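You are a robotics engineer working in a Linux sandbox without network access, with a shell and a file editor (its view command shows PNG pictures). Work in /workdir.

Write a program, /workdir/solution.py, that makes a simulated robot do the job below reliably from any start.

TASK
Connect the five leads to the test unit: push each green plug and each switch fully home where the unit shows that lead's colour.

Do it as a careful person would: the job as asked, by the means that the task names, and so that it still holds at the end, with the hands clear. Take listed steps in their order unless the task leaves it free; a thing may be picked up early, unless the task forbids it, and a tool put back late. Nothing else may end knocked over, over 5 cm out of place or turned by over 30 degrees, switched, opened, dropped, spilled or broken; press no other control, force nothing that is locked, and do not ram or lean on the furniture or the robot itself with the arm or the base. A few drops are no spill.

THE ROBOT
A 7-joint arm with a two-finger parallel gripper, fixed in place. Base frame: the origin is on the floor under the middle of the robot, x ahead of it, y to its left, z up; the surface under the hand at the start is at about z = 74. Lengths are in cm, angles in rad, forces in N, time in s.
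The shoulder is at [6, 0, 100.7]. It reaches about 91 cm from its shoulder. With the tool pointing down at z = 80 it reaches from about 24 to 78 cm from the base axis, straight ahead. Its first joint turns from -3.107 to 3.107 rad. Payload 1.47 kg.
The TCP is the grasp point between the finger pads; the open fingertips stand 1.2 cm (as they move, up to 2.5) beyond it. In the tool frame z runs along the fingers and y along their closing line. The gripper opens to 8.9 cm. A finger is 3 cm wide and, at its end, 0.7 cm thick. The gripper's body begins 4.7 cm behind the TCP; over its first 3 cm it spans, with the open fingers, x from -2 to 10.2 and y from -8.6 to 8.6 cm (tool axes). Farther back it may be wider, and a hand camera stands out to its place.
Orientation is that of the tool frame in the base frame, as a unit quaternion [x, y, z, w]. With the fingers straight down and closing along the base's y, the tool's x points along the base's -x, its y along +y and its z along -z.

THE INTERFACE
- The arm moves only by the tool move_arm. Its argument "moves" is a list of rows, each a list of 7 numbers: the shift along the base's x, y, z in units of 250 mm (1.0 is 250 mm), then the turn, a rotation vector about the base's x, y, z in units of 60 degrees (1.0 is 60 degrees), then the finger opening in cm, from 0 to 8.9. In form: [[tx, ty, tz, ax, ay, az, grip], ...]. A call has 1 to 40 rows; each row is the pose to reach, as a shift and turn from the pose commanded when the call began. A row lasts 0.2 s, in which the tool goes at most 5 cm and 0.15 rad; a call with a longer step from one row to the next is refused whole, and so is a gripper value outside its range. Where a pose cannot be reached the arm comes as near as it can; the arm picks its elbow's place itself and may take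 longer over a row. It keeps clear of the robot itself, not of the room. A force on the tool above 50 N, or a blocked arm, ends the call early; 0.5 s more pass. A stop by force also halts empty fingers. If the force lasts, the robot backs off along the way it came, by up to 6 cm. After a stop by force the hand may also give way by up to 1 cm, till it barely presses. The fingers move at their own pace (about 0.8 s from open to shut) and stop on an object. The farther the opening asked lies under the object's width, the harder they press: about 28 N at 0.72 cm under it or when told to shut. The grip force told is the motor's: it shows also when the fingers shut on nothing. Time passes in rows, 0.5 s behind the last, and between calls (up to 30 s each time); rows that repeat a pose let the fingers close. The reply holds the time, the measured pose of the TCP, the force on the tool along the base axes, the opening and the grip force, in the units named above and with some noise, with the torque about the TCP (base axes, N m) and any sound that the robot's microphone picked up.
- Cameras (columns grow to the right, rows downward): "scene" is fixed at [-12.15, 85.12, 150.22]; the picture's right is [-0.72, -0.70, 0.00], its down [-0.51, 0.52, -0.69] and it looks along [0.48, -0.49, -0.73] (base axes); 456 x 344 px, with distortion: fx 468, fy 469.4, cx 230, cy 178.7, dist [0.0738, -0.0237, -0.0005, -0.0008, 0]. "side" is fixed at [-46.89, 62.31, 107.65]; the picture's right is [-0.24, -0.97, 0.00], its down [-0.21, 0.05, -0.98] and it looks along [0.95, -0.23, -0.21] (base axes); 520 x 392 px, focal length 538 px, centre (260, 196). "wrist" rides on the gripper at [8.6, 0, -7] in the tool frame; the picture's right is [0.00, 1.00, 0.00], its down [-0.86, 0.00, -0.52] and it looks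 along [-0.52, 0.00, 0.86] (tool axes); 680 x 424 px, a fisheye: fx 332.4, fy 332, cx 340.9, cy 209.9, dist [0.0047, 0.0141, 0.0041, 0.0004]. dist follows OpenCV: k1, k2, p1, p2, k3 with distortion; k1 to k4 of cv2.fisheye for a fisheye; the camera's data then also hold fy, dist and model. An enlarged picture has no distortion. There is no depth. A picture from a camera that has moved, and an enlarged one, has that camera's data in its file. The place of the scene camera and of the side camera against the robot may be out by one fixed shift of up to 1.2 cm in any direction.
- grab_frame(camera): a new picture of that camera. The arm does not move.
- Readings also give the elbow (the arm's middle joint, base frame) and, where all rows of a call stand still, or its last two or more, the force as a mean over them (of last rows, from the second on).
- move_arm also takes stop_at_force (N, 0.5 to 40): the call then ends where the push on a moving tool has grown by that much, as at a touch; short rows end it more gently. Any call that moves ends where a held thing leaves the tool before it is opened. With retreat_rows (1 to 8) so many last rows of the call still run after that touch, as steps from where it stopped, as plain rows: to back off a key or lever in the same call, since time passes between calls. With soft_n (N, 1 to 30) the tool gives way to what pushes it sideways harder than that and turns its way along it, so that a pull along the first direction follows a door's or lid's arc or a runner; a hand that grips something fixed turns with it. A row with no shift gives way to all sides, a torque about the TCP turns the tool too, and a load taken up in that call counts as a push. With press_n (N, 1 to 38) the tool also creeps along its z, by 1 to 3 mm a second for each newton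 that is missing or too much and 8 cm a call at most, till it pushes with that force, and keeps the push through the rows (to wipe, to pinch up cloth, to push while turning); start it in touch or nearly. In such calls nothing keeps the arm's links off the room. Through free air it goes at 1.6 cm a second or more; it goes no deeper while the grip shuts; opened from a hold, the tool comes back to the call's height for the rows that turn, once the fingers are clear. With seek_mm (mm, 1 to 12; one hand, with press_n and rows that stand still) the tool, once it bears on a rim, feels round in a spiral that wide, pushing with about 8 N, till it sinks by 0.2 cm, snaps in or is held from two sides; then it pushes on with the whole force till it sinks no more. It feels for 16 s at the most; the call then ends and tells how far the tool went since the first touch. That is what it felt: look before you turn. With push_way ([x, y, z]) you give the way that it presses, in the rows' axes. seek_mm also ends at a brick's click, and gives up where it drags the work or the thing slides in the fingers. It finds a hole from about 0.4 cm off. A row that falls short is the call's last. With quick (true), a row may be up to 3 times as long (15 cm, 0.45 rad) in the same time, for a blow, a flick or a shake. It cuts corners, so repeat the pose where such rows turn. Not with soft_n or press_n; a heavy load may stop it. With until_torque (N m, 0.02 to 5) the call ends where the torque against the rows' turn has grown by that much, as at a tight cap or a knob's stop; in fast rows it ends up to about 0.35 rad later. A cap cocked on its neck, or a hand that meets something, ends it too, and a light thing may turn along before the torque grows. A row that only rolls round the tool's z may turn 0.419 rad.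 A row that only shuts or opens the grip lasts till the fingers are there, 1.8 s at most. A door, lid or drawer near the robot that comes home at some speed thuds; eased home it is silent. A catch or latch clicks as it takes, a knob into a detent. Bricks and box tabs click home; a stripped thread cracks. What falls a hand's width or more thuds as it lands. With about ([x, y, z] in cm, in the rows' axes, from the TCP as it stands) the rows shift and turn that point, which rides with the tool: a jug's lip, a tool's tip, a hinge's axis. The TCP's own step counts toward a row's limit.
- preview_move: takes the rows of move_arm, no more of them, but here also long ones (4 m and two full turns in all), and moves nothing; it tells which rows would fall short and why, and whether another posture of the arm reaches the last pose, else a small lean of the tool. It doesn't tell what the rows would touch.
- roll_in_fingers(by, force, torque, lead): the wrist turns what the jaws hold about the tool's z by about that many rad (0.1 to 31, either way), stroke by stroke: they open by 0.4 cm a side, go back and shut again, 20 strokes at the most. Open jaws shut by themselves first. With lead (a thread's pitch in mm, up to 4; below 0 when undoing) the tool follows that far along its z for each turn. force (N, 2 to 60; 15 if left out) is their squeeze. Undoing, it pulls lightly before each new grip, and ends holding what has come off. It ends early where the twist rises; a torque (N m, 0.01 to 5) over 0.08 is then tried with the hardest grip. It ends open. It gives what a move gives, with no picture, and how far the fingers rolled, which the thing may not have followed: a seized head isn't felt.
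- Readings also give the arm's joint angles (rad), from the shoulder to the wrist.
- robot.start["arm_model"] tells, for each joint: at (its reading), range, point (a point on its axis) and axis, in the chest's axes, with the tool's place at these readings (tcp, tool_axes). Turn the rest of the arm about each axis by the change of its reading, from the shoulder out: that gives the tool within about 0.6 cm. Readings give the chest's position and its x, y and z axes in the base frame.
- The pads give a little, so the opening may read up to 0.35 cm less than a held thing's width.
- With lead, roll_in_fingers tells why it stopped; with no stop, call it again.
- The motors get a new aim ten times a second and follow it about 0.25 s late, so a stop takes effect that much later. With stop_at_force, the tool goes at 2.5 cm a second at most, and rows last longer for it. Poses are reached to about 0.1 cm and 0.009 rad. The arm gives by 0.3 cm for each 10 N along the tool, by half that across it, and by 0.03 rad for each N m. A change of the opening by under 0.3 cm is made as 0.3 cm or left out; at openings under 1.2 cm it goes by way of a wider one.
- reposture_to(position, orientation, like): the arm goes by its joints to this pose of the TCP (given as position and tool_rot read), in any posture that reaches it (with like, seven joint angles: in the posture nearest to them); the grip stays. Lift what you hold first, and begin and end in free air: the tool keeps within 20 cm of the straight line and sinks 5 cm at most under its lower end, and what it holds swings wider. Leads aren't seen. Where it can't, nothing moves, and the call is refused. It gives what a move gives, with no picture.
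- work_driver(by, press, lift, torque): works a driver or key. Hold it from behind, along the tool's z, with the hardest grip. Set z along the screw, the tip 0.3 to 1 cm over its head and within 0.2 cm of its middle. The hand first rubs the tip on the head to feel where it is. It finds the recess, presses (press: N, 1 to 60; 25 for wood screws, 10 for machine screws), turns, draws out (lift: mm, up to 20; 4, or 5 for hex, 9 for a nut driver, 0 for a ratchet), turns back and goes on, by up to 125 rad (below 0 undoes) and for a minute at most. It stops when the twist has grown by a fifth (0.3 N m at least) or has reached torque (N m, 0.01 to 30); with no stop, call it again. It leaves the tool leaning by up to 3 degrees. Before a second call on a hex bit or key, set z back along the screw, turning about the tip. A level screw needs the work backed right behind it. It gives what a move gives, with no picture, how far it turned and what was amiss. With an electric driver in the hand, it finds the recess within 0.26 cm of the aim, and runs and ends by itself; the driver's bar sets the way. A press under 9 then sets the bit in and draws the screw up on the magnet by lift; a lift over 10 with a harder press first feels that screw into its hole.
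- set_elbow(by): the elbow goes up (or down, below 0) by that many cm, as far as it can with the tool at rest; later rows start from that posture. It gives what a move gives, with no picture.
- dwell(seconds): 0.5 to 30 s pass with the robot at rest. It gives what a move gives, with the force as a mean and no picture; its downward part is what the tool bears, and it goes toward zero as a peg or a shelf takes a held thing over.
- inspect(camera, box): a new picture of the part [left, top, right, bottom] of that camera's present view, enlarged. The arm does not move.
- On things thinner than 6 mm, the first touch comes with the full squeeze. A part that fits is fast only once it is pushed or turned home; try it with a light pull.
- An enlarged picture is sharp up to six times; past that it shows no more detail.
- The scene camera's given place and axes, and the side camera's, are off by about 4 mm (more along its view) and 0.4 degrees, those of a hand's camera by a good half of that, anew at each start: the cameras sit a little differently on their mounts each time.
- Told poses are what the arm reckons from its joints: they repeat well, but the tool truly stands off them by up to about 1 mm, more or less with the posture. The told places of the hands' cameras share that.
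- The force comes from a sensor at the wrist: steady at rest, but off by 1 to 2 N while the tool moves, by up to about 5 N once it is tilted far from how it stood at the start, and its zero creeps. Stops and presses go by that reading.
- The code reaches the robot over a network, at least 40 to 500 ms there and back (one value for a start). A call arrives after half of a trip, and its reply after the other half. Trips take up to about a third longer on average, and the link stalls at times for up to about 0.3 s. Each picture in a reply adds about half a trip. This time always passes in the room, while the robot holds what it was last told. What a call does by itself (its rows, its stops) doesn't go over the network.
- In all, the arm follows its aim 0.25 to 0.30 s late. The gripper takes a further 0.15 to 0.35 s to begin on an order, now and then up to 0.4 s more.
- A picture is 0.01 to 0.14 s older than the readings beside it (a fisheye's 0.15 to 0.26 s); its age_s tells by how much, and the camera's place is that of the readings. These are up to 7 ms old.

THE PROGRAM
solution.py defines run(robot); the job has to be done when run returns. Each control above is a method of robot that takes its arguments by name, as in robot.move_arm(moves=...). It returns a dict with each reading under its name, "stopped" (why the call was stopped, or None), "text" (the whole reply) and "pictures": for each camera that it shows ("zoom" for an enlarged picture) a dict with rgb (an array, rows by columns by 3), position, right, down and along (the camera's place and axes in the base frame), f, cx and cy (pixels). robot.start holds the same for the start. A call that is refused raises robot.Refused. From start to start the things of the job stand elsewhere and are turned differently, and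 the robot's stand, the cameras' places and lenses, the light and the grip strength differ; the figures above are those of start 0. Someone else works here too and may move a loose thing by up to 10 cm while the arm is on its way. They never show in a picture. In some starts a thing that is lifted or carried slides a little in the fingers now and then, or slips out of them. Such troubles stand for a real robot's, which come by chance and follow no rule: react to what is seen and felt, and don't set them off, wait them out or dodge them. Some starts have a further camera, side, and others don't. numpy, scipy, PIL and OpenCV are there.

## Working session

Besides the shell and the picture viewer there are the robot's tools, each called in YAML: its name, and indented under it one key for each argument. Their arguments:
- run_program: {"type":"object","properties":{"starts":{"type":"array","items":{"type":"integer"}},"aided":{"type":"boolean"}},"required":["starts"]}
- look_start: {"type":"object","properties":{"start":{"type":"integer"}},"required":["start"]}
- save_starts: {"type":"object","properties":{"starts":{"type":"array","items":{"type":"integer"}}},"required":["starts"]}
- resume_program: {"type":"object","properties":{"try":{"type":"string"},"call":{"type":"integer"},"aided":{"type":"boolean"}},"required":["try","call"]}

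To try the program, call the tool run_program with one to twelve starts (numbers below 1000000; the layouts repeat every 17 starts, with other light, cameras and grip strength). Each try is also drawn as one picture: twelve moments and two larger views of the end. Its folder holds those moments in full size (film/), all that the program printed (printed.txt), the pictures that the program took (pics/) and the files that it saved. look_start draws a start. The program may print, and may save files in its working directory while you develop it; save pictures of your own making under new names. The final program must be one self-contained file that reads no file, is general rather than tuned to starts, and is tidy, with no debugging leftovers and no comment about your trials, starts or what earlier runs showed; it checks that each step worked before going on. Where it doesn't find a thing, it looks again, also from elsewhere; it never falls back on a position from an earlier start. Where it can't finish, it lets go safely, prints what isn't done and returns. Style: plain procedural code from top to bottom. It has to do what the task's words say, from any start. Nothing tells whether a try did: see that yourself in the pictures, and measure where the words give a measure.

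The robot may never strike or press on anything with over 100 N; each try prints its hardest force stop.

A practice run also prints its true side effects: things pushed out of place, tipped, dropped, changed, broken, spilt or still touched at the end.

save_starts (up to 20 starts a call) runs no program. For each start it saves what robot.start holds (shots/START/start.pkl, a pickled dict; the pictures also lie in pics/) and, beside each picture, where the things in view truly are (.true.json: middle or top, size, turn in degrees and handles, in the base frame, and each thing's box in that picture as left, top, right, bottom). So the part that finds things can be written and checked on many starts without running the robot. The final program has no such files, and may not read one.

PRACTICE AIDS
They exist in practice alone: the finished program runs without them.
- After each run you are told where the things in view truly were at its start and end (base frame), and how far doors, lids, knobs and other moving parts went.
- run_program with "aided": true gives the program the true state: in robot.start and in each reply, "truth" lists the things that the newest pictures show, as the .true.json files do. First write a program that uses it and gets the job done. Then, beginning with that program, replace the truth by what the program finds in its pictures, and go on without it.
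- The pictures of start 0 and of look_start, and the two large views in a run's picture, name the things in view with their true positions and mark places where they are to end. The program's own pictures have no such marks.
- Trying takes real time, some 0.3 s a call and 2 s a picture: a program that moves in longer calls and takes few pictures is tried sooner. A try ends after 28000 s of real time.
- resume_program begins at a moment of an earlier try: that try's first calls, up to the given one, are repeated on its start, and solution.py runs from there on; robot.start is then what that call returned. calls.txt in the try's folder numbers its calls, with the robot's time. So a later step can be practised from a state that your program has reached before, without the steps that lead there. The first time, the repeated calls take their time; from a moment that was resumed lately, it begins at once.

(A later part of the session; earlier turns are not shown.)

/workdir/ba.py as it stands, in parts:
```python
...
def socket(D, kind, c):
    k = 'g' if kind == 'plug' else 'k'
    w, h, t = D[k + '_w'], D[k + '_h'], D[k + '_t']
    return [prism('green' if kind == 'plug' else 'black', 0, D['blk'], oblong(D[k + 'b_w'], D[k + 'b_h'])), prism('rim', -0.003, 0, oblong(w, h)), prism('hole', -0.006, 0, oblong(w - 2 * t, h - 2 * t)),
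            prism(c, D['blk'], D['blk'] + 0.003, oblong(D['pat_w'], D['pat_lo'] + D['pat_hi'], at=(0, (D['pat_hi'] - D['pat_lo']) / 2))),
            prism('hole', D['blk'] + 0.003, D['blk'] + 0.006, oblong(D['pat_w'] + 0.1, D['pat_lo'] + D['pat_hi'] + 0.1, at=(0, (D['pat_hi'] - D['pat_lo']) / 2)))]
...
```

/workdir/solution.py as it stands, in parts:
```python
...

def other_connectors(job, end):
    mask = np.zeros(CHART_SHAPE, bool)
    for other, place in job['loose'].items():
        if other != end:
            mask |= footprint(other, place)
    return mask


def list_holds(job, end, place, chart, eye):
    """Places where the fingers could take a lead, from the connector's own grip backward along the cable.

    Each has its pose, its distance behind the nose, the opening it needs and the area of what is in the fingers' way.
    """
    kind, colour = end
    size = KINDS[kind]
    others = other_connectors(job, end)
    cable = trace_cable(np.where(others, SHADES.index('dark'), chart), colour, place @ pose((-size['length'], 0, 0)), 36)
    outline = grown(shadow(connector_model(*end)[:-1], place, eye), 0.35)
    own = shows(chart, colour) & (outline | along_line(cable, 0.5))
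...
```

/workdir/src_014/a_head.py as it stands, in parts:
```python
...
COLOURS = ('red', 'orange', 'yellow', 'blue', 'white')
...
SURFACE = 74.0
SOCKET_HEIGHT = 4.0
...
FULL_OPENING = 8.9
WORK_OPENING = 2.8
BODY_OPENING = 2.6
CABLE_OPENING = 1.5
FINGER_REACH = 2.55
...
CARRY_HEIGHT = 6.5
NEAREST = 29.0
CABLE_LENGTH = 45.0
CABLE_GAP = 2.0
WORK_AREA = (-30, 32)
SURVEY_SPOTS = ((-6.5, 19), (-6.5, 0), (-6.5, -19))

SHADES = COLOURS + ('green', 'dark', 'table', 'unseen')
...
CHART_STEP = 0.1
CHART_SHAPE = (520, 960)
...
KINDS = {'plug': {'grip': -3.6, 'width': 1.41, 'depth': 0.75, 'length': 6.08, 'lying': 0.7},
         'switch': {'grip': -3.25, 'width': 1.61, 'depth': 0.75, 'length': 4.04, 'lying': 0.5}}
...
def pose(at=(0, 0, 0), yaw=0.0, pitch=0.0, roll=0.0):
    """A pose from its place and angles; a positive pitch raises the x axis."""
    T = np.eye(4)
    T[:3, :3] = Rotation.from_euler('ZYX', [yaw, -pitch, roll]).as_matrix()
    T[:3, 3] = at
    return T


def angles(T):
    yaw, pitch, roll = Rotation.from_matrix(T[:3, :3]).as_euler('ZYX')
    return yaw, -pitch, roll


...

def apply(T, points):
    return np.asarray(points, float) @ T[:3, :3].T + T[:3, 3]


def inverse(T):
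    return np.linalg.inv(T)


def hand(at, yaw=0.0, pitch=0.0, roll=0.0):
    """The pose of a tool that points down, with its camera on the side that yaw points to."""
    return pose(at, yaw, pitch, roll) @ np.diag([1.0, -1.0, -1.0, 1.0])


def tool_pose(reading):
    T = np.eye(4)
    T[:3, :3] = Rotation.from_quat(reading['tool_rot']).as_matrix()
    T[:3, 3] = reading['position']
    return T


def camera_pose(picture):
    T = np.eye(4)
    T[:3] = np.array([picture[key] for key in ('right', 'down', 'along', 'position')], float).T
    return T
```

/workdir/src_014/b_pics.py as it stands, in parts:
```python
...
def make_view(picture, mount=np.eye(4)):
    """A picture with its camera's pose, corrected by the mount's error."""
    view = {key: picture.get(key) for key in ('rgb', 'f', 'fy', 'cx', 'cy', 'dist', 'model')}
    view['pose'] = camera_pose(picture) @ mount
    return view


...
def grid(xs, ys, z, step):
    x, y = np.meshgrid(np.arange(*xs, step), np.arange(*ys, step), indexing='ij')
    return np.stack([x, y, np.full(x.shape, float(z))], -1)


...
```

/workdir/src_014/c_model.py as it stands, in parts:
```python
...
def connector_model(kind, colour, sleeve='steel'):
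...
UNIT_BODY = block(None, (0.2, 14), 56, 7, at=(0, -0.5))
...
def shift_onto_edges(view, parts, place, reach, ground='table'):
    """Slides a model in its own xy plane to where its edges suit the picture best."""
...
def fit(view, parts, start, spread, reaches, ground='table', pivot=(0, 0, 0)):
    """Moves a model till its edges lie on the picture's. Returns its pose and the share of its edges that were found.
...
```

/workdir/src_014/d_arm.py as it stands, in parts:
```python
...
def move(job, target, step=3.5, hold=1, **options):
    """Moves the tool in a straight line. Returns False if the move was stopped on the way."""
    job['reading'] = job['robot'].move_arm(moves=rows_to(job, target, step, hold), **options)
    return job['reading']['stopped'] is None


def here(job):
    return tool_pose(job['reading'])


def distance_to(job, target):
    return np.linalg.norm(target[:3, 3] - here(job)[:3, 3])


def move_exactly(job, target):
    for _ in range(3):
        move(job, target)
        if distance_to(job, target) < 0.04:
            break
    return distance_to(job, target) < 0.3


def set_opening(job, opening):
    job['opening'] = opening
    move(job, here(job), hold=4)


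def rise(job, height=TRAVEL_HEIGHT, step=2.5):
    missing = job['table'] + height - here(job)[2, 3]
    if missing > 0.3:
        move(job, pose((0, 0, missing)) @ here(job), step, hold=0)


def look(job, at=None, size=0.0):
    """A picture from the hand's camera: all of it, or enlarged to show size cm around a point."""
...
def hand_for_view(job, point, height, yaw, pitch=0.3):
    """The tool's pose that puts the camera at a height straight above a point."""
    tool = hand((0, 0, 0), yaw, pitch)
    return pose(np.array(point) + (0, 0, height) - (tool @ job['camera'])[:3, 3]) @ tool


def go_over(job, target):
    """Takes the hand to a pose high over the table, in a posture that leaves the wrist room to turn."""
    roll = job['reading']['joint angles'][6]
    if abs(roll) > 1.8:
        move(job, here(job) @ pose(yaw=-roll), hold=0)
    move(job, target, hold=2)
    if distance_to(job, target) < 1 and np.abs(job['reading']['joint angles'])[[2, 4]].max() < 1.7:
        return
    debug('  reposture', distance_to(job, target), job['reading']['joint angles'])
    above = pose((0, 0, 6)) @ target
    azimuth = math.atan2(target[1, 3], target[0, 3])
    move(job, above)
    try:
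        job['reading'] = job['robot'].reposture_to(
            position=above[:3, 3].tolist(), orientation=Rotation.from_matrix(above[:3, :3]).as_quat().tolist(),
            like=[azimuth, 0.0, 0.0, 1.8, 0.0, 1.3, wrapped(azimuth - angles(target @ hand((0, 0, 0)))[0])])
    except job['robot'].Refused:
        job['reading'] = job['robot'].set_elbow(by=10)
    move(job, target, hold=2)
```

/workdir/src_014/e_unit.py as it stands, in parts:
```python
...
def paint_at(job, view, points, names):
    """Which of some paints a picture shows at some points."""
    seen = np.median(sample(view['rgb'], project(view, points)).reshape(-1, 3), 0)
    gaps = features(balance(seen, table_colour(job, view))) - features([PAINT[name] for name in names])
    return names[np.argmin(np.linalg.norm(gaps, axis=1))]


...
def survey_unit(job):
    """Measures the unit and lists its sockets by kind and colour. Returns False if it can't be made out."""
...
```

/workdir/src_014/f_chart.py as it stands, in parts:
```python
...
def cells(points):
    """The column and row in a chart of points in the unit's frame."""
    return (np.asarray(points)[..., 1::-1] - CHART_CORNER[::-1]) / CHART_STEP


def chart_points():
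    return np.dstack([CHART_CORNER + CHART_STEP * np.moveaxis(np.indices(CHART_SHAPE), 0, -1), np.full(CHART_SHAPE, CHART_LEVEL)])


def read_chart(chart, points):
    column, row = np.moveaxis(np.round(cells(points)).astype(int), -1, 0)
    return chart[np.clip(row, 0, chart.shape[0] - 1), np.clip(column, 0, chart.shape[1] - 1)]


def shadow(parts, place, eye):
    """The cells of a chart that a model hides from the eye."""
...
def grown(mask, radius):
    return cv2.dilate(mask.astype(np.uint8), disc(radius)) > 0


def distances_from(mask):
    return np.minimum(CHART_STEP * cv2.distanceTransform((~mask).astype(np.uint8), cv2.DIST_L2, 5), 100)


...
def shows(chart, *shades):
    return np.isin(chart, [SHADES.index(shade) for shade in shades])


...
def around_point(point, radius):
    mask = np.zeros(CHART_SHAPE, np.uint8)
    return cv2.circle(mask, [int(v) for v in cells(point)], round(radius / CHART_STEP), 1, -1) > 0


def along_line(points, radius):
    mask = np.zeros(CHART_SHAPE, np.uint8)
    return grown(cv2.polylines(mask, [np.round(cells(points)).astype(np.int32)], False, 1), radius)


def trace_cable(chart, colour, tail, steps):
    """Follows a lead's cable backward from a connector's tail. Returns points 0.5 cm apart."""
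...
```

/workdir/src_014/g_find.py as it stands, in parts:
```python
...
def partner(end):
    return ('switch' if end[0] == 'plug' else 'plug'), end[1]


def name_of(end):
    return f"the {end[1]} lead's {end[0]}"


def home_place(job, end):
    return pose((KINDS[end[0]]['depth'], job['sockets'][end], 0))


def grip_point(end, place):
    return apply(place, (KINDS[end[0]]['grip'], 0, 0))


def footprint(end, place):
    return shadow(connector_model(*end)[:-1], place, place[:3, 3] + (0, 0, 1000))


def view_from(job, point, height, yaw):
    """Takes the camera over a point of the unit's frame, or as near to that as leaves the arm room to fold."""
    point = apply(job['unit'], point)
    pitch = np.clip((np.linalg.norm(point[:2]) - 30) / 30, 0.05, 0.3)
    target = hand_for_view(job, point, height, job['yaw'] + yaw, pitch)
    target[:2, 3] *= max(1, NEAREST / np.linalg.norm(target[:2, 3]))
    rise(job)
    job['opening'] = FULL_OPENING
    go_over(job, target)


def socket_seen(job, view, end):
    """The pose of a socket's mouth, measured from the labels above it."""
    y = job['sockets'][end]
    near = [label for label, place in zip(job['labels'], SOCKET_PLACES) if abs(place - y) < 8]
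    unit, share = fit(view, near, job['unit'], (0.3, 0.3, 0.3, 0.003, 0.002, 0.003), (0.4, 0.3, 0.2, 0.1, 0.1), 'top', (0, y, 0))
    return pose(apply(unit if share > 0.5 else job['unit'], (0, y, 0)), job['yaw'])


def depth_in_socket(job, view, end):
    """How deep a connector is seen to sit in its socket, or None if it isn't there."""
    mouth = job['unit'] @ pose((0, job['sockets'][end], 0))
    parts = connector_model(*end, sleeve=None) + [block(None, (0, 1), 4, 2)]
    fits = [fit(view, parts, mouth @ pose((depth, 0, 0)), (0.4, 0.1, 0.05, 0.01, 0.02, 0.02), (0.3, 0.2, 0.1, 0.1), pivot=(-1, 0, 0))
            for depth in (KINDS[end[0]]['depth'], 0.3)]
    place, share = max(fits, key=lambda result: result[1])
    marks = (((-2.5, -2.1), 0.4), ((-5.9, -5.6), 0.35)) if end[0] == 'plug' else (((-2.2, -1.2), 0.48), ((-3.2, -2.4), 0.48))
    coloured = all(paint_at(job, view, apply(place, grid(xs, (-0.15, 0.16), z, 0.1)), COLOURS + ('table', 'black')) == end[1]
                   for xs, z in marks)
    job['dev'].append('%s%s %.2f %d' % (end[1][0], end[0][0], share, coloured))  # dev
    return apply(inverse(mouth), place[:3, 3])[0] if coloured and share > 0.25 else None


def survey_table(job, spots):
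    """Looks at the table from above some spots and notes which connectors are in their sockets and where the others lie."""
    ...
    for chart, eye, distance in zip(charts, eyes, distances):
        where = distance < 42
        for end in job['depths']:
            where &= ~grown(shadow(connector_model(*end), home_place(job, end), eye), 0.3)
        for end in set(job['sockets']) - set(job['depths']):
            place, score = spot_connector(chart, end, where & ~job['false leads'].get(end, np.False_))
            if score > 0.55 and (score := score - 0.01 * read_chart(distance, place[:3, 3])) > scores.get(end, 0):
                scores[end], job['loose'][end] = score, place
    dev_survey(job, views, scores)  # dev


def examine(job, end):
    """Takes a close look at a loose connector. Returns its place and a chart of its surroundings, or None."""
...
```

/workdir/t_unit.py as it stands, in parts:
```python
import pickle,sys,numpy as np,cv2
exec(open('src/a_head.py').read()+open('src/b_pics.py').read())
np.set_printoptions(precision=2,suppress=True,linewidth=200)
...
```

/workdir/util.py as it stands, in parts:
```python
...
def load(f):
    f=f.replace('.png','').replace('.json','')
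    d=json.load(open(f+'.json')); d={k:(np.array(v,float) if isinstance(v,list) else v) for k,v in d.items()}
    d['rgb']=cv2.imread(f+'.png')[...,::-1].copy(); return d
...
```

View /workdir/tmp/a.png

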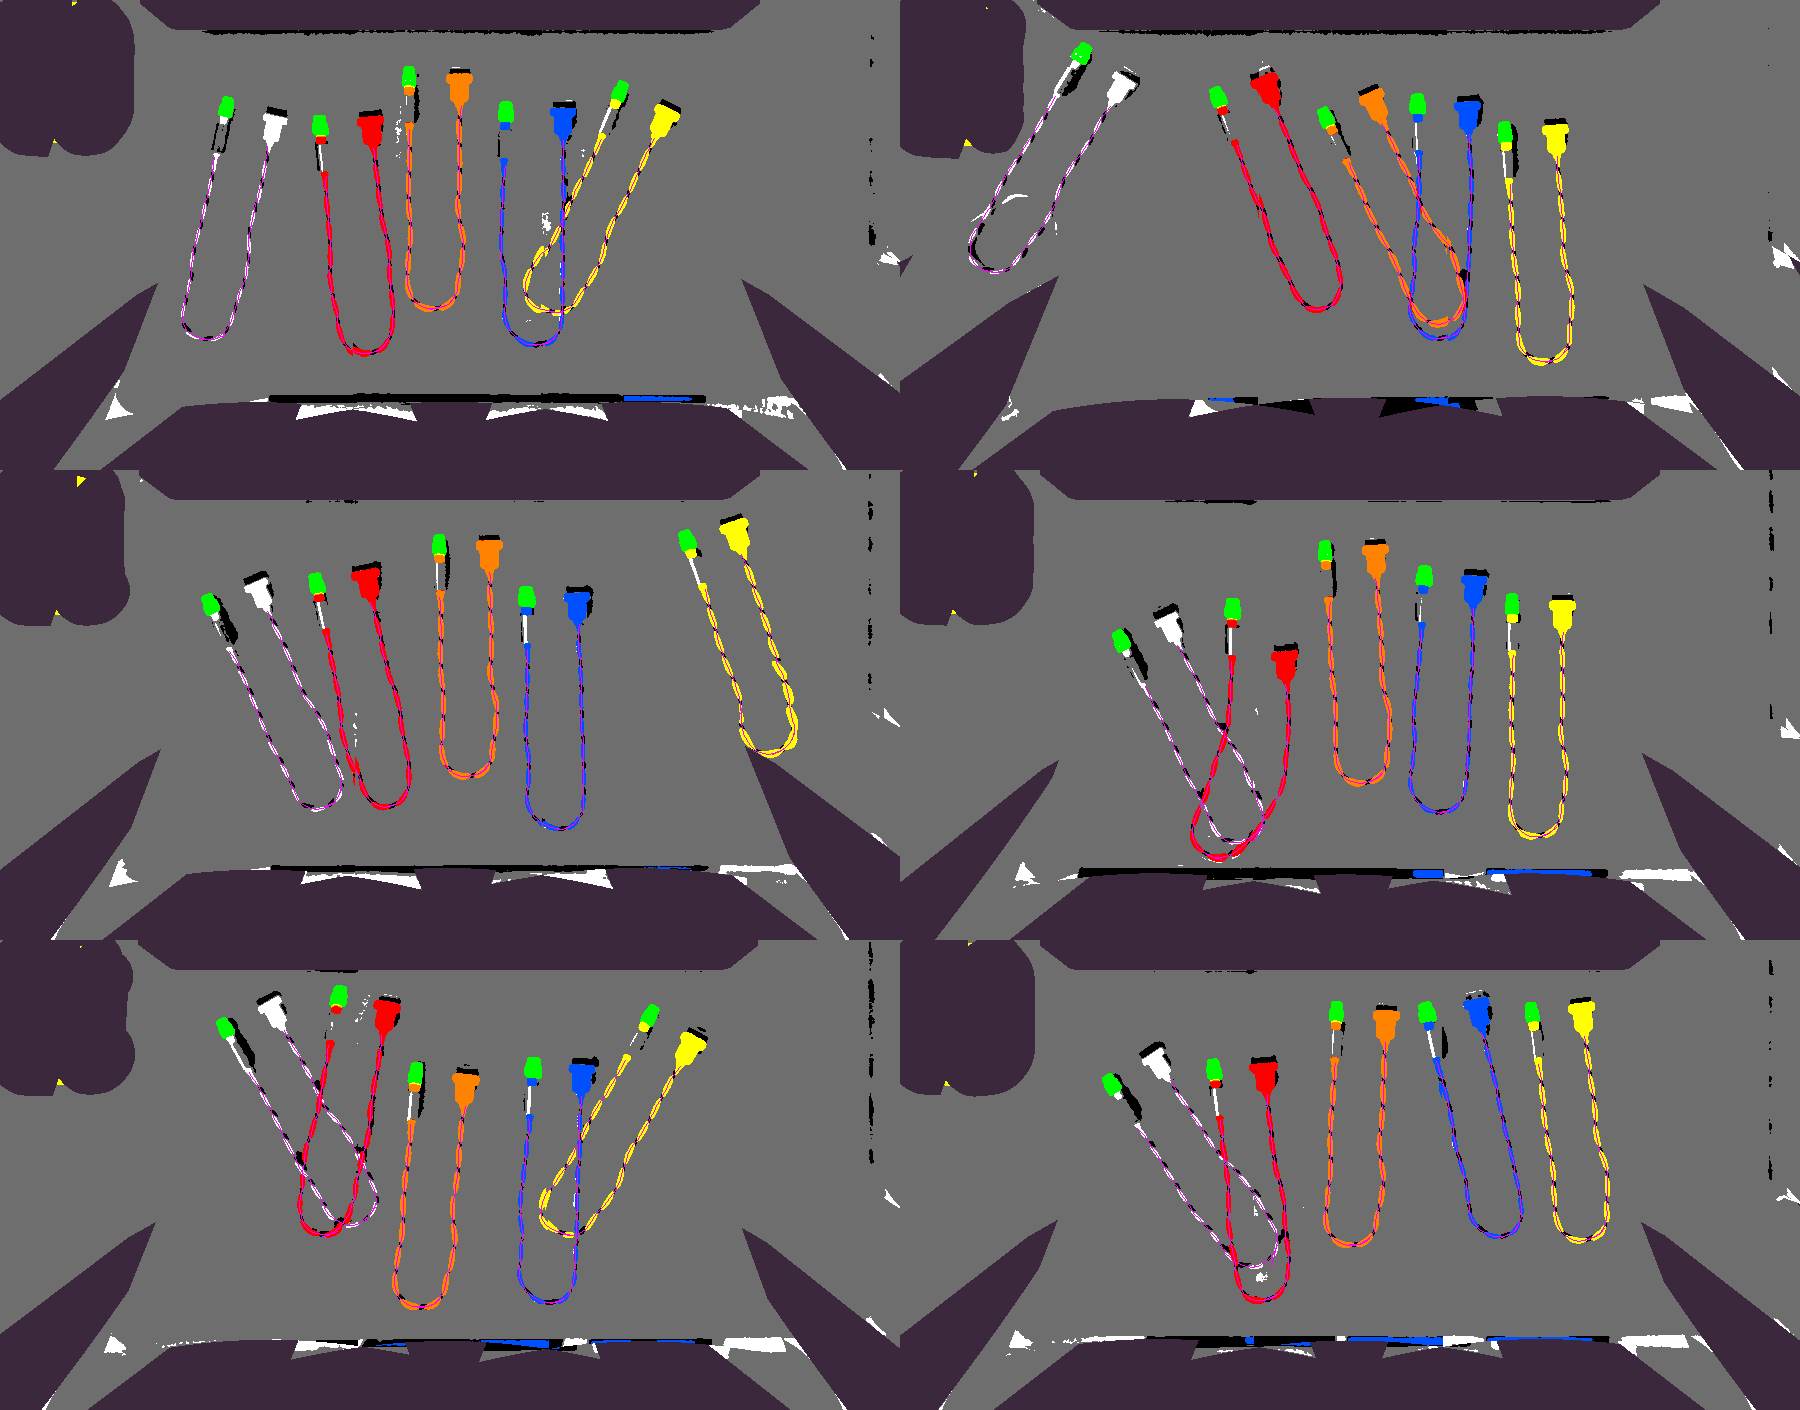

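```bash
cd /workdir; python3 - <<'E'
import re
def sub(f,a,b,cnt=1):
    s=open(f).read(); assert a in s,(f,a); open(f,'w').write(s.replace(a,b,cnt))
sub('src/a_head.py',"""NEAREST = 29.0
CABLE_LENGTH = 45.0
""","""GRIP_HEIGHT = 0.36
NEAREST = 29.0
ARM_LENGTH = 64.5
WRIST_OFFSET = (7.6, 24.7)
CABLE_LENGTH = 45.0
HANGING_LENGTH = 43.2
""")
sub('src/a_head.py',"WORK_AREA = (-30, 32)\n","WORK_AREA = (-30, 32)\nTABLE_EDGE = -35.5\n")
sub('src/a_head.py',"def apply(T, points):","def heading(yaw):\n    return np.array([math.cos(yaw), math.sin(yaw)])\n\n\ndef apply(T, points):")
sub('src/d_arm.py',"def go_over(job, target):",'''def within_reach(job, tool):
    """A pose of the downward tool, moved toward the shoulder or away from the base as far as the arm needs."""
    out, up = tool[:2, 3] - job['shoulder'][:2], tool[2, 3] + WRIST_OFFSET[1] - job['shoulder'][2]
    farthest = WRIST_OFFSET[0] + math.sqrt(ARM_LENGTH ** 2 - up ** 2)
    place = job['shoulder'][:2] + out * min(1, farthest / np.linalg.norm(out))
    return pose((*(place * max(1, NEAREST / np.linalg.norm(place)) - tool[:2, 3]), 0)) @ tool


def go_over(job, target):''')
sub('src/g_find.py',"""    target = hand_for_view(job, point, height, job['yaw'] + yaw, pitch)
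    target[:2, 3] *= max(1, NEAREST / np.linalg.norm(target[:2, 3]))
    rise(job)
    job['opening'] = FULL_OPENING
    go_over(job, target)
""","""    rise(job)
    job['opening'] = FULL_OPENING
    go_over(job, within_reach(job, hand_for_view(job, point, height, job['yaw'] + yaw, pitch)))
""")
sub('src/g_find.py',"""    coloured = all(paint_at(job, view, apply(place, grid(xs, (-0.15, 0.16), z, 0.1)), COLOURS + ('table', 'black')) == end[1]
                   for xs, z in marks)
    job['dev'].append('%s%s %.2f %d' % (end[1][0], end[0][0], share, coloured))  # dev
    return apply(inverse(mouth), place[:3, 3])[0] if coloured and share > 0.25 else None
""","""    coloured = sum(paint_at(job, view, apply(place, grid(xs, (-0.15, 0.16), z, 0.1)), COLOURS + ('table', 'black')) == end[1]
                   for xs, z in marks)
    job['dev'].append('%s%s %.2f %d' % (end[1][0], end[0][0], share, coloured))  # dev
    there = coloured > 0 and share > 0.15 if end in job['snapped'] else coloured > 1 and share > 0.3
    return apply(inverse(mouth), place[:3, 3])[0] if there else None
""")
sub('src/g_find.py',"""    dev_survey(job, views, scores)  # dev
""","""    job['cables'] = {end: cable_of(job, job['chart'], end, place, 44) for end, place in job['loose'].items()}
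    dev_survey(job, views, scores)  # dev
""")
sub('src/g_find.py',"def view_from(job,",'''def other_connectors(job, end):
    mask = np.zeros(CHART_SHAPE, bool)
    for other, place in job['loose'].items():
        if other != end:
            mask |= footprint(other, place)
    return mask


def cable_of(job, chart, end, place, steps):
    """The line from a connector's nose along its cable, as far as it lies on the table."""
    chart = np.where(other_connectors(job, end), SHADES.index('dark'), chart)
    tail = place @ pose((-KINDS[end[0]]['length'], 0, 0))
    cable = trace_cable(chart, end[1], tail, steps)
    on_table = np.logical_and.accumulate(cable[:, 0] > TABLE_EDGE)
    return np.vstack([np.linspace(place[:2, 3], tail[:2, 3], 10), cable[1:][on_table[1:]]])


def view_from(job,''')
E
cat > src/h_plan.py <<'E'
# Choosing what to take next, where to hold it and where to lay it

def cable_when_home(job, colour):
    """The bow that a lead's cable will make on the table once both its ends are home."""
    a, b = (apply(home_place(job, (kind, colour)), (-KINDS[kind]['length'], 0, 0))[:2] for kind in KINDS)
    t = np.linspace(0, 1, 60)[:, None]
    for bow in range(30, 0, -1):
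        pulls = (0.9 * a + 0.1 * b - (bow, 0), 0.1 * a + 0.9 * b - (bow, 0))
        path = (1 - t) ** 3 * a + 3 * t * (1 - t) * ((1 - t) * pulls[0] + t * pulls[1]) + t ** 3 * b
        if np.linalg.norm(np.diff(path, axis=0), axis=1).sum() < CABLE_LENGTH:
            break
    return path


def lead_mask(job, colour):
    """The cells that a lead covers."""
    mask = np.zeros(CHART_SHAPE, bool)
    for end in itertools.product(KINDS, [colour]):
        if end in job['loose']:
            mask |= along_line(job['cables'][end], 0.2) | footprint(end, job['loose'][end])
        elif end in job['depths']:
            mask |= cleaned(shows(job['chart'], colour)) & (chart_points()[..., 0] > -28)
    return mask


def crossings(job, colour):
    """For each other lead that a loose lead meets, the points where it does."""
    line = np.vstack([job['cables'][kind, colour] for kind in KINDS])
    meets = {other: line[read_chart(grown(lead_mask(job, other), 0.3), line)] for other in COLOURS if other != colour}
    return {other: points for other, points in meets.items() if len(points)}


def is_hooked(job, colour):
    return any(colour in pair for pair in job['hooked'])


def overlap(job, path, end):
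    """How far a loose connector has to go back for a cable along this path to stay off it and off its own cable."""
    behind = np.arange(26.0)
    line = apply(job['loose'][end], np.outer(-behind, (1, 0, 0)))[:, :2]
    near = np.linalg.norm(line[:, None] - path, axis=2).min(1) < CABLE_GAP
    return behind[near].max() + 1 if near.any() else 0.0


def side_of(job, end):
    """1 if an end's socket is to the left of its partner's, else -1."""
    return np.sign(job['sockets'][end] - job['sockets'][partner(end)])


def leading_end(job, colour):
    """The end of a lead that gets to its socket without passing the other end, which would twist a loop into it."""
    def lead_over_partner(end):
        return side_of(job, end) * (job['sockets'][end] - grip_point(partner(end), job['loose'][partner(end)])[1])
    return ('plug', colour) if is_hooked(job, colour) else max(((kind, colour) for kind in KINDS), key=lead_over_partner)


def choose_step(job, ends):
    """The connector to work on next, and the paths of the cables that it has to make way for (none if it is to go home).

    A lead that is begun is finished first. A lead caught under another is hard to get out, so the leads go in the
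    order that needs the least making way, and whatever the next one would cover is moved back before.
    """
    colours = sorted({colour for kind, colour in ends if partner((kind, colour)) in ends})
    job['hooked'] |= {frozenset((colour, other)) for colour in colours for other in crossings(job, colour)}
    single = [end for end in ends if end[1] not in colours]
    if single:
        return min(single, key=lambda end: job['tries'][end]), []
    paths = {colour: cable_when_home(job, colour) for colour in colours}
    overlaps = {(colour, end): overlap(job, paths[colour], end) for colour in colours for end in ends}
    weights = np.array([2 if is_hooked(job, colour) else 1 for _, colour in ends])

    def earlier(order, end):
        return order[:order.index(end[1])]

    def trouble(order):
        shifts = np.array([max((overlaps[colour, end] for colour in earlier(order, end)), default=0) for end in ends])
        return weights @ ((shifts > 0) + shifts ** 2 / 200) + job['tries'][leading_end(job, order[0])]

    order = min(itertools.permutations(colours), key=trouble)
    in_the_way = [end for end in ends if end[1] != order[0] and overlaps[order[0], end] and job['shifts'][end] < 3]
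    debug('    order', ''.join(colour[0] for colour in order), trouble(order), *['%s %d' % (tag(end), overlaps[order[0], end]) for end in in_the_way], 'hooked', *[''.join(c[0] for c in p) for p in job['hooked']])
    if not in_the_way:
        return leading_end(job, order[0]), []
    end = max(in_the_way, key=lambda end: overlaps[order[0], end])
    return end, [paths[colour] for colour in earlier(order, end)]


def tall_things(job):
    mask = shadow([UNIT_BODY], np.eye(4), np.array([0, 0, 1000.0]))
    for end in job['depths']:
        mask |= footprint(end, home_place(job, end))
    return mask


def area_in(mask, place, xs, half_width):
    points = apply(place, grid(xs, (-half_width, half_width), 0, CHART_STEP))
    return read_chart(mask, points).sum() * CHART_STEP ** 2


def list_holds(job, end, place, chart, eye):
    """Places where the fingers could take a lead, from the connector's own grip backward along the cable.

    Each has its pose, its distance behind the nose, the opening it needs and the area of what is in the fingers' way.
    On a connector the fingers stay above cables that lie beside it; on a cable they go down to the table.
    """
    kind, colour = end
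    size = KINDS[kind]
    line = cable_of(job, chart, end, place, 36)
    lengths = np.r_[0, np.cumsum(np.linalg.norm(np.diff(line, axis=0), axis=1))]
    outline = shadow(connector_model(*end)[:-1], place, eye)
    own = shows(chart, colour) & (grown(outline, 0.35) | along_line(line, 0.5))
    if kind == 'plug':
        own |= shows(chart, 'green', 'white') & grown(outline, 0.35)
    cables = cleaned(shows(chart, *COLOURS) & ~own)
    on_top = cables & ~grown(~outline, 0.2)
    solids, tall = other_connectors(job, end), tall_things(job)
    holds = []
    for behind in np.arange(-size['grip'], max(lengths[-1] - 1.5, 4), 0.5):
        front, middle, back = np.array([np.interp(behind + np.array([-1.5, 0, 1.5]), lengths, axis) for axis in line.T]).T
        hold = pose((*(front + 2 * middle + back) / 4, -SOCKET_HEIGHT), math.atan2(*(front - back)[::-1]))
        on_body = behind < size['length'] + 0.8
        opening = BODY_OPENING if on_body else CABLE_OPENING
        clutter = area_in(solids | (on_top if on_body else cables), hold, (-1.7, 1.7), opening / 2 + 0.75)
        clutter += area_in(tall, hold, (-1.9, 1.9), opening / 2 + 2)
        clutter += sum(np.linalg.norm(hold[:2, 3] - spot) < 1.2 for spot in job['failed holds'][end]) * 0.05
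        cost = clutter + 0.03 * area_in(cables | solids, hold, (-2, 2), opening / 2 + 1.2) + 0.015 * behind
        if not holds:
            clutter += area_in(on_top, hold, (1.7, behind), 1.2)
        if on_body or area_in(own, hold, (-1.5, 1.5), 0.4) > 0.3:
            holds.append({'pose': hold, 'behind': behind, 'opening': opening, 'clutter': clutter, 'cost': cost})
    job['dev'] = (cables, on_top, line)  # dev
    return holds


def choose_resting_place(job, end, hold, paths):
    """Where to draw a hold to, so that the connector trails out onto a clear part of the table, behind some paths."""
    tall = tall_things(job)
    room = distances_from(tall | other_connectors(job, end) | cleaned(shows(job['chart'], 'unseen')))
    cables = np.any([lead_mask(job, colour) for colour in COLOURS if colour != end[1]], 0)
    if partner(end) in job['loose']:
        cables |= along_line(job['cables'][partner(end)][:40], 0.2)
    room_from_cables = distances_from(cables)
    bows = np.zeros(CHART_SHAPE, np.uint8)
    for path in paths:
        cv2.fillPoly(bows, [np.round(cells(path)).astype(np.int32)], 1)
    room_behind_bows = distances_from(bows > 0) - distances_from(bows == 0)
    best, choice = -np.inf, None
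    for turn, distance in itertools.product(np.linspace(-1.4, 1.4, 29), range(4, 26)):
        goal = hold['pose'] @ pose(yaw=turn) @ pose((-distance, 0, 0))
        x, y = goal[:2, 3]
        body = apply(goal, [(hold['behind'] - behind, 0, 0) for behind in (0, 1.5, 3, 4.5, 6)])
        way = np.linspace(hold['pose'][:3, 3], goal[:3, 3], 2 * distance)
        score = min(read_chart(room, body[1:4]).min(), 3.5) + min(read_chart(room, goal[:3, 3]), 2.5)
        score += 0.5 * min(read_chart(room_from_cables, body).min(), 2.5) - 0.3 * (read_chart(room_from_cables, way) < 0.25).sum()
        score -= 2 * max(CABLE_GAP + 1.5 - read_chart(room_behind_bows, body).min(), 0)
        score -= 0.08 * distance + abs(turn) + 2 * turn ** 2 + 1.5 * max(abs(angles(goal)[0]) - 0.8, 0)
        score -= 2 * (max(WORK_AREA[0] - x, 0) + max(x + 8, 0) + max(abs(y) - WORK_AREA[1], 0))
        score -= 2 * max(NEAREST - np.linalg.norm(apply(job['unit'], goal[:3, 3])[:2]), 0)
        score -= 5 * read_chart(tall, way).any()
        if partner(end) in job['depths']:
            span = apply(home_place(job, partner(end)), (-10, 0, 0))[:2] - apply(goal, (-4, 0, 0))[:2]
            score -= max(hold['behind'] + np.linalg.norm(span) + 7 - CABLE_LENGTH, 0)
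        if score > best:
            best, choice = score, goal
    return choice


def hand_at(job, hold, height):
    """The tool's pose with the middle of its fingertips at a height above a pose in the unit's frame."""
    place = job['unit'] @ hold
    return hand((*place[:2, 3], job['table'] + height), angles(place)[0], 0.06) @ pose((0, -job['centre'], -FINGER_REACH))


def choose_laying_way(job, end):
    """Poses and heights along an arc that lay a hanging lead down and bring its held end in front of its socket.

    The way begins flat, so that the hanging connector tips onto its underside as it meets the table.
    """
    solids = np.any([footprint(other, place) for other, place in job['loose'].items() if other[1] != end[1]] + [tall_things(job)], 0)
    room = distances_from(solids | cleaned(shows(job['chart'], 'unseen')))
    room_from_cables = distances_from(np.any([lead_mask(job, colour) for colour in COLOURS if colour != end[1]], 0))
    heights = dict(zip((0, 4, 8, 10, 12), (HANGING_LENGTH + 2, HANGING_LENGTH - 3, 27, 17, CARRY_HEIGHT + 1)))
    best, choice = -np.inf, None
    for first, last, x, aside in itertools.product(np.linspace(1.2, 2.4, 7), np.linspace(0.3, 1.8, 6), (-12, -15, -18), (-4, 0, 4, 8, 12)):
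        yaws = side_of(job, end) * np.linspace(first, last, 13)
        points = np.cumsum([2.8 * heading(yaw) for yaw in yaws], 0)
        points += (x, job['sockets'][end] + side_of(job, end) * aside) - points[-1]
        way = [(pose((*points[k], -SOCKET_HEIGHT), yaws[k]), height) for k, height in heights.items()]
        tools = [hand_at(job, *stop) for stop in way]
        landing = points[0] + np.outer((-7, -4, -1), heading(yaws[0]))
        score = min(read_chart(room, landing).min(), 4) + 0.7 * min(read_chart(room_from_cables, landing).min(), 2.5)
        score += 0.5 * min(read_chart(room, points).min(), 2) - 0.1 * abs(aside) - 0.5 * abs(first - 1.9) - 0.3 * abs(last - 0.9)
        score -= max(np.linalg.norm(within_reach(job, tool)[:3, 3] - tool[:3, 3]) for tool in tools)
        score -= max(landing[:, 0].max() + 9, 0) + max(WORK_AREA[0] - points[:, 0].min(), 0) + max(abs(points[:, 1]).max() - 26, 0)
        if score > best:
            best, choice = score, way
    return choice
E
python3 - <<'E'
def sub(f,a,b,cnt=1):
    s=open(f).read(); assert a in s,(f,a); open(f,'w').write(s.replace(a,b,cnt))
sub('/workdir/src/f_chart.py',"def distances_from(mask):",'''def cleaned(mask):
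    return cv2.morphologyEx(mask.astype(np.uint8), cv2.MORPH_OPEN, np.ones((3, 3))) > 0


def distances_from(mask):''')
E
cat > src/i_act.py <<'E'
# Taking, moving and pushing home

def heard(job, sound):
    return any(sound in line for line in job['reading']['text'].splitlines() if line.startswith('heard'))


def holding(job):
    return job['reading']['gripper_width'] > 0.04


def fingertips(job):
    """The pose in the unit's frame of the middle of the fingertips."""
    return inverse(job['unit']) @ here(job) @ pose((0, job['centre'], FINGER_REACH)) @ hand((0, 0, 0))


def let_go(job):
    set_opening(job, WORK_OPENING)
    rise(job)


def carry(job, stops, limit=6):
    """Takes the fingertips through some poses and heights. Returns False if the lead held them back or slipped out."""
    for place, height in stops:
        if not move(job, within_reach(job, hand_at(job, place, height)), 0.6, hold=0, stop_at_force=limit) or not holding(job):
            say(job, '!! stopped')  # dev
            return False
    return True


def take(job, hold):
    """Brings the fingers down on both sides of a hold and shuts them. Returns False if they got nothing."""
    on_cable = hold['opening'] == CABLE_OPENING
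    job['opening'] = hold['opening']
    move(job, hand_at(job, hold['pose'], 8))
    if not move(job, hand_at(job, hold['pose'], 2.4), 0.5, stop_at_force=5):
        return False
    move_exactly(job, hand_at(job, hold['pose'], 2.4))
    move(job, hand_at(job, hold['pose'], GRIP_HEIGHT), 0.3, stop_at_force=4)
    say(job, 'down')  # dev
    if distance_to(job, hand_at(job, hold['pose'], GRIP_HEIGHT)) > 0.5:
        return False
    if on_cable and job['reading']['stopped'] is None:
        move(job, hand_at(job, hold['pose'], -0.25), 0.06, stop_at_force=2.5)
        say(job, 'touch')  # dev
    set_opening(job, 0.0)
    say(job, 'grip')  # dev
    return holding(job)


def lay_down(job, place):
    """Lowers what the fingers hold onto the table at a pose in the unit's frame and lets go."""
    move(job, hand_at(job, place, GRIP_HEIGHT), 0.4, stop_at_force=4)
    let_go(job)


def draw_clear(job, end, hold, paths):
    """Draws a connector backward, by its body or its cable, out of what crowds it."""
    goal = choose_resting_place(job, end, hold, paths)
    dev_hold(job, end, hold, goal)  # dev
    if not take(job, hold):
        job['failed holds'][end] += [hold['pose'][:2, 3]] * 4
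        let_go(job)
        return
    if not carry(job, [(hold['pose'] @ pose((-2, 0, 0)), 1.2), (goal, 2.0)]):
        job['failed holds'][end].append(hold['pose'][:2, 3])
    lay_down(job, fingertips(job))


def turning(place, yaw, height):
    """Stops that turn the hand on the spot to a yaw, by way of facing the unit."""
    return [(pose(place[:3, 3], between), height) for between in np.linspace(angles(place)[0], yaw, 3)[1:]]


def lift_out(job, end, start):
    """Lifts a lead by one end till it hangs free of the others, and lays it down on top of them, toward its socket."""
    meets = list(crossings(job, end[1]).values())
    spot = np.vstack(meets).mean(0) if meets else job['cables'][end][-1]
    way = choose_laying_way(job, end)
    dev_way(job, way)  # dev
    halfway, above = (pose((*point, 0), angles(start)[0]) for point in ((start[:2, 3] + spot) / 2, spot))
    yaw = angles(way[0][0])[0]
    job['hooked'] = {pair for pair in job['hooked'] if end[1] not in pair}
    free = carry(job, [(start, 3), (halfway, 10), (above, 19), (above, 32), (above, HANGING_LENGTH + 3)], 4)
    dev_look(job)  # dev
    free = free and carry(job, turning(above, yaw, HANGING_LENGTH + 4) + [(pose(above[:3, 3], yaw), HANGING_LENGTH + 11)], 4)
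    dev_look(job)  # dev
    if free:
        carry(job, [(way[0][0], HANGING_LENGTH + 6)], 4)
        dev_look(job)  # dev
        return carry(job, way, 4)
    return holding(job) and carry(job, way[-2:], 4)


def measure_held(job, end, held):
    """Where the connector sits in the fingers, as its pose in the tool's frame, or None if it isn't seen there."""
    guess = here(job) @ held
    view = look(job, apply(guess, (-1.5, 0, 0)), 2.6)
    parts = connector_model(*end, sleeve=None)
    place, share = guess, 0.0
    for pitch in (0, 0.2, -0.2):
        start = shift_onto_edges(view, parts, guess @ pose((-3, 0, 0), pitch=pitch) @ pose((3, 0, 0)), 1.0)
        found = fit(view, parts, start, (0.3, 0.2, 0.2, 0.1, 0.1, 0.03), (0.3, 0.2, 0.15, 0.1, 0.06, 0.05), pivot=(-3, 0, 0))
        if found[1] > share + 0.03:
            place, share = found
    debug('    held', share, apply(inverse(guess), place[:3, 3]), np.degrees(angles(inverse(guess) @ place)))
    return inverse(here(job)) @ place if share > 0.6 else None


def push_home(job, end, mouth, held):
    """Pushes the held connector in by small steps, giving way sideways. Returns True once it has snapped in."""
    axes = mouth[:3, :3]
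    rest = np.array(job['reading']['wrist_force'])
    line = here(job)[:3, 3]
    snapped = False
    log = []  # dev
    for _ in range(24):
        force = axes.T @ (job['reading']['wrist_force'] - rest)
        depth = apply(inverse(mouth), (here(job) @ held)[:3, 3])[0]
        log.append('(%.2f|%.0f %.0f %.0f%s)' % (depth, *force, ' S' if heard(job, 'snap') else ''))  # dev
        blocked = force[0] < -30 and depth < 0.1
        if snapped or blocked or force[0] < -42 or depth > KINDS[end[0]]['depth'] + 0.6:
            break
        snapped = heard(job, 'snap')
        aside = axes.T @ (here(job)[:3, 3] - line)
        give = np.clip(aside + force / 50, -0.2, 0.2) - aside
        move(job, pose(axes @ (0.22, give[1], give[2])) @ here(job))
    snapped |= heard(job, 'snap')
    debug('    push', *log)
    for _ in range(3):
        force = job['reading']['wrist_force'] - rest
        if np.linalg.norm(force) < 2:
            break
        move(job, pose(force / 26) @ here(job))
    return snapped


def connect(job, end, place, hold):
    """Takes a connector by its grip, carries it to its socket and pushes it home. Returns True if it snapped in."""
    size = KINDS[end[0]]
    dev_hold(job, end, hold, None)  # dev
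    if not take(job, hold) or abs(job['reading']['gripper_width'] - size['width']) > 0.1:
        job['failed holds'][end].append(hold['pose'][:2, 3])
        let_go(job)
        return False
    held = inverse(here(job)) @ job['unit'] @ place
    mouth = job['unit'] @ pose((0, job['sockets'][end], 0))
    if end[0] == 'plug' and partner(end) in job['loose'] and is_hooked(job, end[1]):
        carried = lift_out(job, end, hold['pose'])
    elif job['snags'][end]:
        carried = carry(job, [(hold['pose'], CARRY_HEIGHT + 3), (pose((-6, job['sockets'][end], 0)), CARRY_HEIGHT + 3)])
    else:
        behind = pose((min(hold['pose'][0, 3], -13), job['sockets'][end], 0))
        carried = carry(job, [(hold['pose'], CARRY_HEIGHT), (behind, CARRY_HEIGHT)])
    if not (carried and carry(job, [(pose((-6, job['sockets'][end], 0)), CARRY_HEIGHT)])):
        if holding(job):
            job['snags'][end] += 1
            move(job, hand_at(job, hold['pose'], CARRY_HEIGHT), 2)
            lay_down(job, hold['pose'])
        return False
    for lower in (0, 0.15, -0.15, 0.3):
        move(job, mouth @ pose((-2, 0, 3)) @ inverse(held), 1.5)
        held = measure_held(job, end, held)
        if held is None:
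            break
        job['centre'] = grip_point(end, held)[1]
        mouth = socket_seen(job, look(job), end)
        job['table'] = mouth[2, 3] - SOCKET_HEIGHT
        move(job, mouth @ pose((-1.0, 0, -lower)) @ inverse(held), 1.5)
        move_exactly(job, mouth @ pose((-0.35, 0, -lower)) @ inverse(held))
        if push_home(job, end, mouth, held):
            let_go(job)
            return True
        move(job, mouth @ pose((-1.5, 0, 0)) @ inverse(held), 0.5)
    behind = pose((-22, job['sockets'][end], 0))
    carry(job, [(behind, CARRY_HEIGHT)])
    lay_down(job, behind)
    return False


def work_on(job, end, paths):
    """One step for a loose connector: connects it if the fingers have room at its grip, else draws it clear."""
    seen = examine(job, end)
    if seen is None:
        job['false leads'][end] = job['false leads'].get(end, np.False_) | around_point(grip_point(end, job['loose'][end]), 3)
        return
    job['false leads'] = {}
    place, chart, eye = seen
    job['loose'][end] = place
    holds = list_holds(job, end, place, chart, eye)
    if job['snags'][end] > 1:
        job['snags'][end] = 0
        draw_clear(job, end, min(holds, key=lambda hold: hold['cost'] - 0.03 * hold['behind']), paths)
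    elif paths or holds[0]['clutter'] > 0.08:
        draw_clear(job, end, min(holds, key=lambda hold: hold['cost']), paths)
    elif connect(job, end, place, holds[0]):
        job['snapped'].add(end)


def run(robot):
    start = robot.start
    wrist = start['pictures']['wrist'] if 'wrist' in start['pictures'] else robot.grab_frame(camera='wrist')['pictures']['wrist']
    job = {'robot': robot, 'reading': start, 'opening': FULL_OPENING, 'table': SURFACE, 'lens': make_view(wrist),
           'camera': inverse(tool_pose(start)) @ camera_pose(wrist), 'mount': np.eye(4), 'centre': 0.0,
           'shoulder': np.add(start['chest position'], start['arm_model']['point'][0]),
           'snapped': set(), 'hooked': set(), 'false leads': {}, 'failed holds': collections.defaultdict(list),
           'tries': collections.Counter(), 'shifts': collections.Counter(), 'snags': collections.Counter()}
    dev_begin(job)  # dev
    if not survey_unit(job):
        print('Nothing is connected: the test unit could not be made out.')
        return
    for _ in range(32):
        survey_table(job, SURVEY_SPOTS)
        ends = [end for end in job['loose'] if job['tries'][end] < 7]
        if not ends:
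            break
        end, paths = choose_step(job, ends)
        job['shifts' if paths else 'tries'][end] += 1
        work_on(job, end, paths)
    dev_end(job)  # dev
    print('not home:', [name_of(end) for end in job['sockets'] if end not in job['depths']])
E
cat > src/x_dev.py <<'E'
import pickle
np.set_printoptions(precision=2, suppress=True, linewidth=200)
DEV = {'n': 0, 'out': [], 'names': {}, 'log': open('log.txt', 'w') if __name__ != '__main__' else None}
def debug(*a):
    print(*[round(float(v), 2) if isinstance(v, float) else v for v in a], file=DEV['log'], flush=True)

def tag(end): return end[1][0].upper() + end[0][0]

def say(job, what):
    r = job['reading']
    extra = [l for l in r['text'].split('\n') if l.startswith(('heard', 'the tool went'))]
    debug('   ', what, r['time_s'], apply(inverse(job['unit']), r['position']), 'F', r['wrist_force'], 'w', r['gripper_width'], (r['stopped'] or '')[15:55], *extra)

def slim(v): return dict({k: x for k, x in v.items() if k not in ('features', 'rgb')}, file=DEV['names'][id(v['rgb'])])

def dev_begin(job):
    robot = job['robot']
    class Spy:
        Refused = robot.Refused; start = robot.start
        def __getattr__(self, name):
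            def call(**k):
                r = getattr(robot, name)(**k); DEV['calls'] = DEV.get('calls', 0) + 1
                for cam, p in r.get('pictures', {}).items(): DEV['names'][id(p['rgb'])] = '%03d_%s' % (DEV['calls'], cam)
                for l in r.get('text', '').split('\n'):
                    if (l.startswith('heard') and 'snap' not in l) or 'left the tool' in l: debug('    !!', DEV['calls'], l[:90])
                return r
            return call
    job['robot'] = Spy()

def dev_survey(job, views, scores):
    DEV['n'] += 1
    DEV['out'].append(('survey', DEV['n'], [slim(v) for v in views], dict(job['loose']), dict(job['depths'])))
    dev_end(job)
    debug('#%d call %d t %.0f' % (DEV['n'], DEV.get('calls', 0), job['reading']['time_s']), 'in:', ' '.join('%s %.2f' % (tag(e), d) for e, d in job['depths'].items()), '| lost:', [tag(e) for e in job['sockets'] if e not in job['depths'] and e not in job['loose']])
    debug('    seat', ' | '.join(job['dev']))
    debug('    loose', ' '.join('%s(%.0f %.0f %.0f° %.2f)' % (tag(e), *grip_point(e, P)[:2], math.degrees(angles(P)[0]), scores[e]) for e, P in job['loose'].items()))

def dev_close(job, end, view, close, place, score, share):
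    DEV['out'].append(('close', DEV['n'], end, slim(view), slim(close), place))
    debug('  ', tag(end), 'score', score, 'share', share, grip_point(end, place), np.degrees(angles(place)))

def dev_hold(job, end, hold, goal):
    DEV['out'].append(('hold', DEV['n'], end, hold, goal, [np.packbits(m) for m in job['dev'][:2]], job['dev'][2]))
    debug('   ', 'CONNECT' if goal is None else 'DRAW', tag(end), 'call', DEV.get('calls', 0), 'behind', hold['behind'], 'clutter', hold['clutter'], *(() if goal is None else ('to', goal[:2, 3], math.degrees(angles(goal)[0]))))

def dev_way(job, way):
    DEV['out'].append(('way', DEV['n'], way))
    debug('    LIFT', *['(%.0f %.0f %.0f°)' % (*P[:2, 3], math.degrees(angles(P)[0])) for P, _ in way])

def dev_look(job):
    job['robot'].grab_frame(camera='scene')
    DEV['out'].append(('hang', DEV['n'], DEV['calls'], slim(look(job)), here(job)))

def dev_end(job):
    keep = {k: job[k] for k in ('unit', 'sockets', 'camera', 'mount', 'yaw', 'table', 'labels', 'centre', 'shoulder') if k in job}
    pickle.dump((keep, DEV['out']), open('out.pkl', 'wb'))
E
python3 - <<'E'
import pickle
s=pickle.load(open('/workdir/shots/0/start.pkl','rb')); print(list(s.keys()))
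for n in range(17):
    s=pickle.load(open('/workdir/shots/%d/start.pkl'%n,'rb')); print(s.get('chest position'), s['arm_model']['point'][0], end=' ')
E
./build.sh
```

```text
['stopped', 'text', 'time_s', 'position', 'tool_rot', 'wrist_force', 'torque', 'gripper_width', 'grip_force', 'joint angles', 'elbow', 'chest position', 'chest axes', 'pictures', 'arm_model']
[-0.01, 0.01, 100.7] [6.0, 0.0, 0.0] [0.01, 0.01, 100.7] [6.0, 0.0, 0.0] [-0.0, 0.0, 100.68] [6.0, 0.0, 0.0] [0.01, 0.01, 100.71] [6.0, 0.0, 0.0] [-0.0, -0.01, 100.71] [6.0, 0.0, 0.0] [0.01, 0.0, 100.69] [6.0, 0.0, 0.0] [-0.0, 0.02, 100.71] [6.0, 0.0, 0.0] [0.0, -0.01, 100.71] [6.0, 0.0, 0.0] [-0.01, 0.0, 100.69] [6.0, 0.0, 0.0] [-0.0, -0.02, 100.69] [6.0, 0.0, 0.0] [-0.01, 0.0, 100.69] [6.0, 0.0, 0.0] [0.01, 0.01, 100.7] [6.0, 0.0, 0.0] [-0.01, 0.01, 100.71] [6.0, 0.0, 0.0] [0.02, -0.01, 100.69] [6.0, 0.0, 0.0] [0.01, -0.01, 100.68] [6.0, 0.0, 0.0] [-0.01, -0.01, 100.71] [6.0, 0.0, 0.0] [0.01, -0.01, 100.71] [6.0, 0.0, 0.0] 
```

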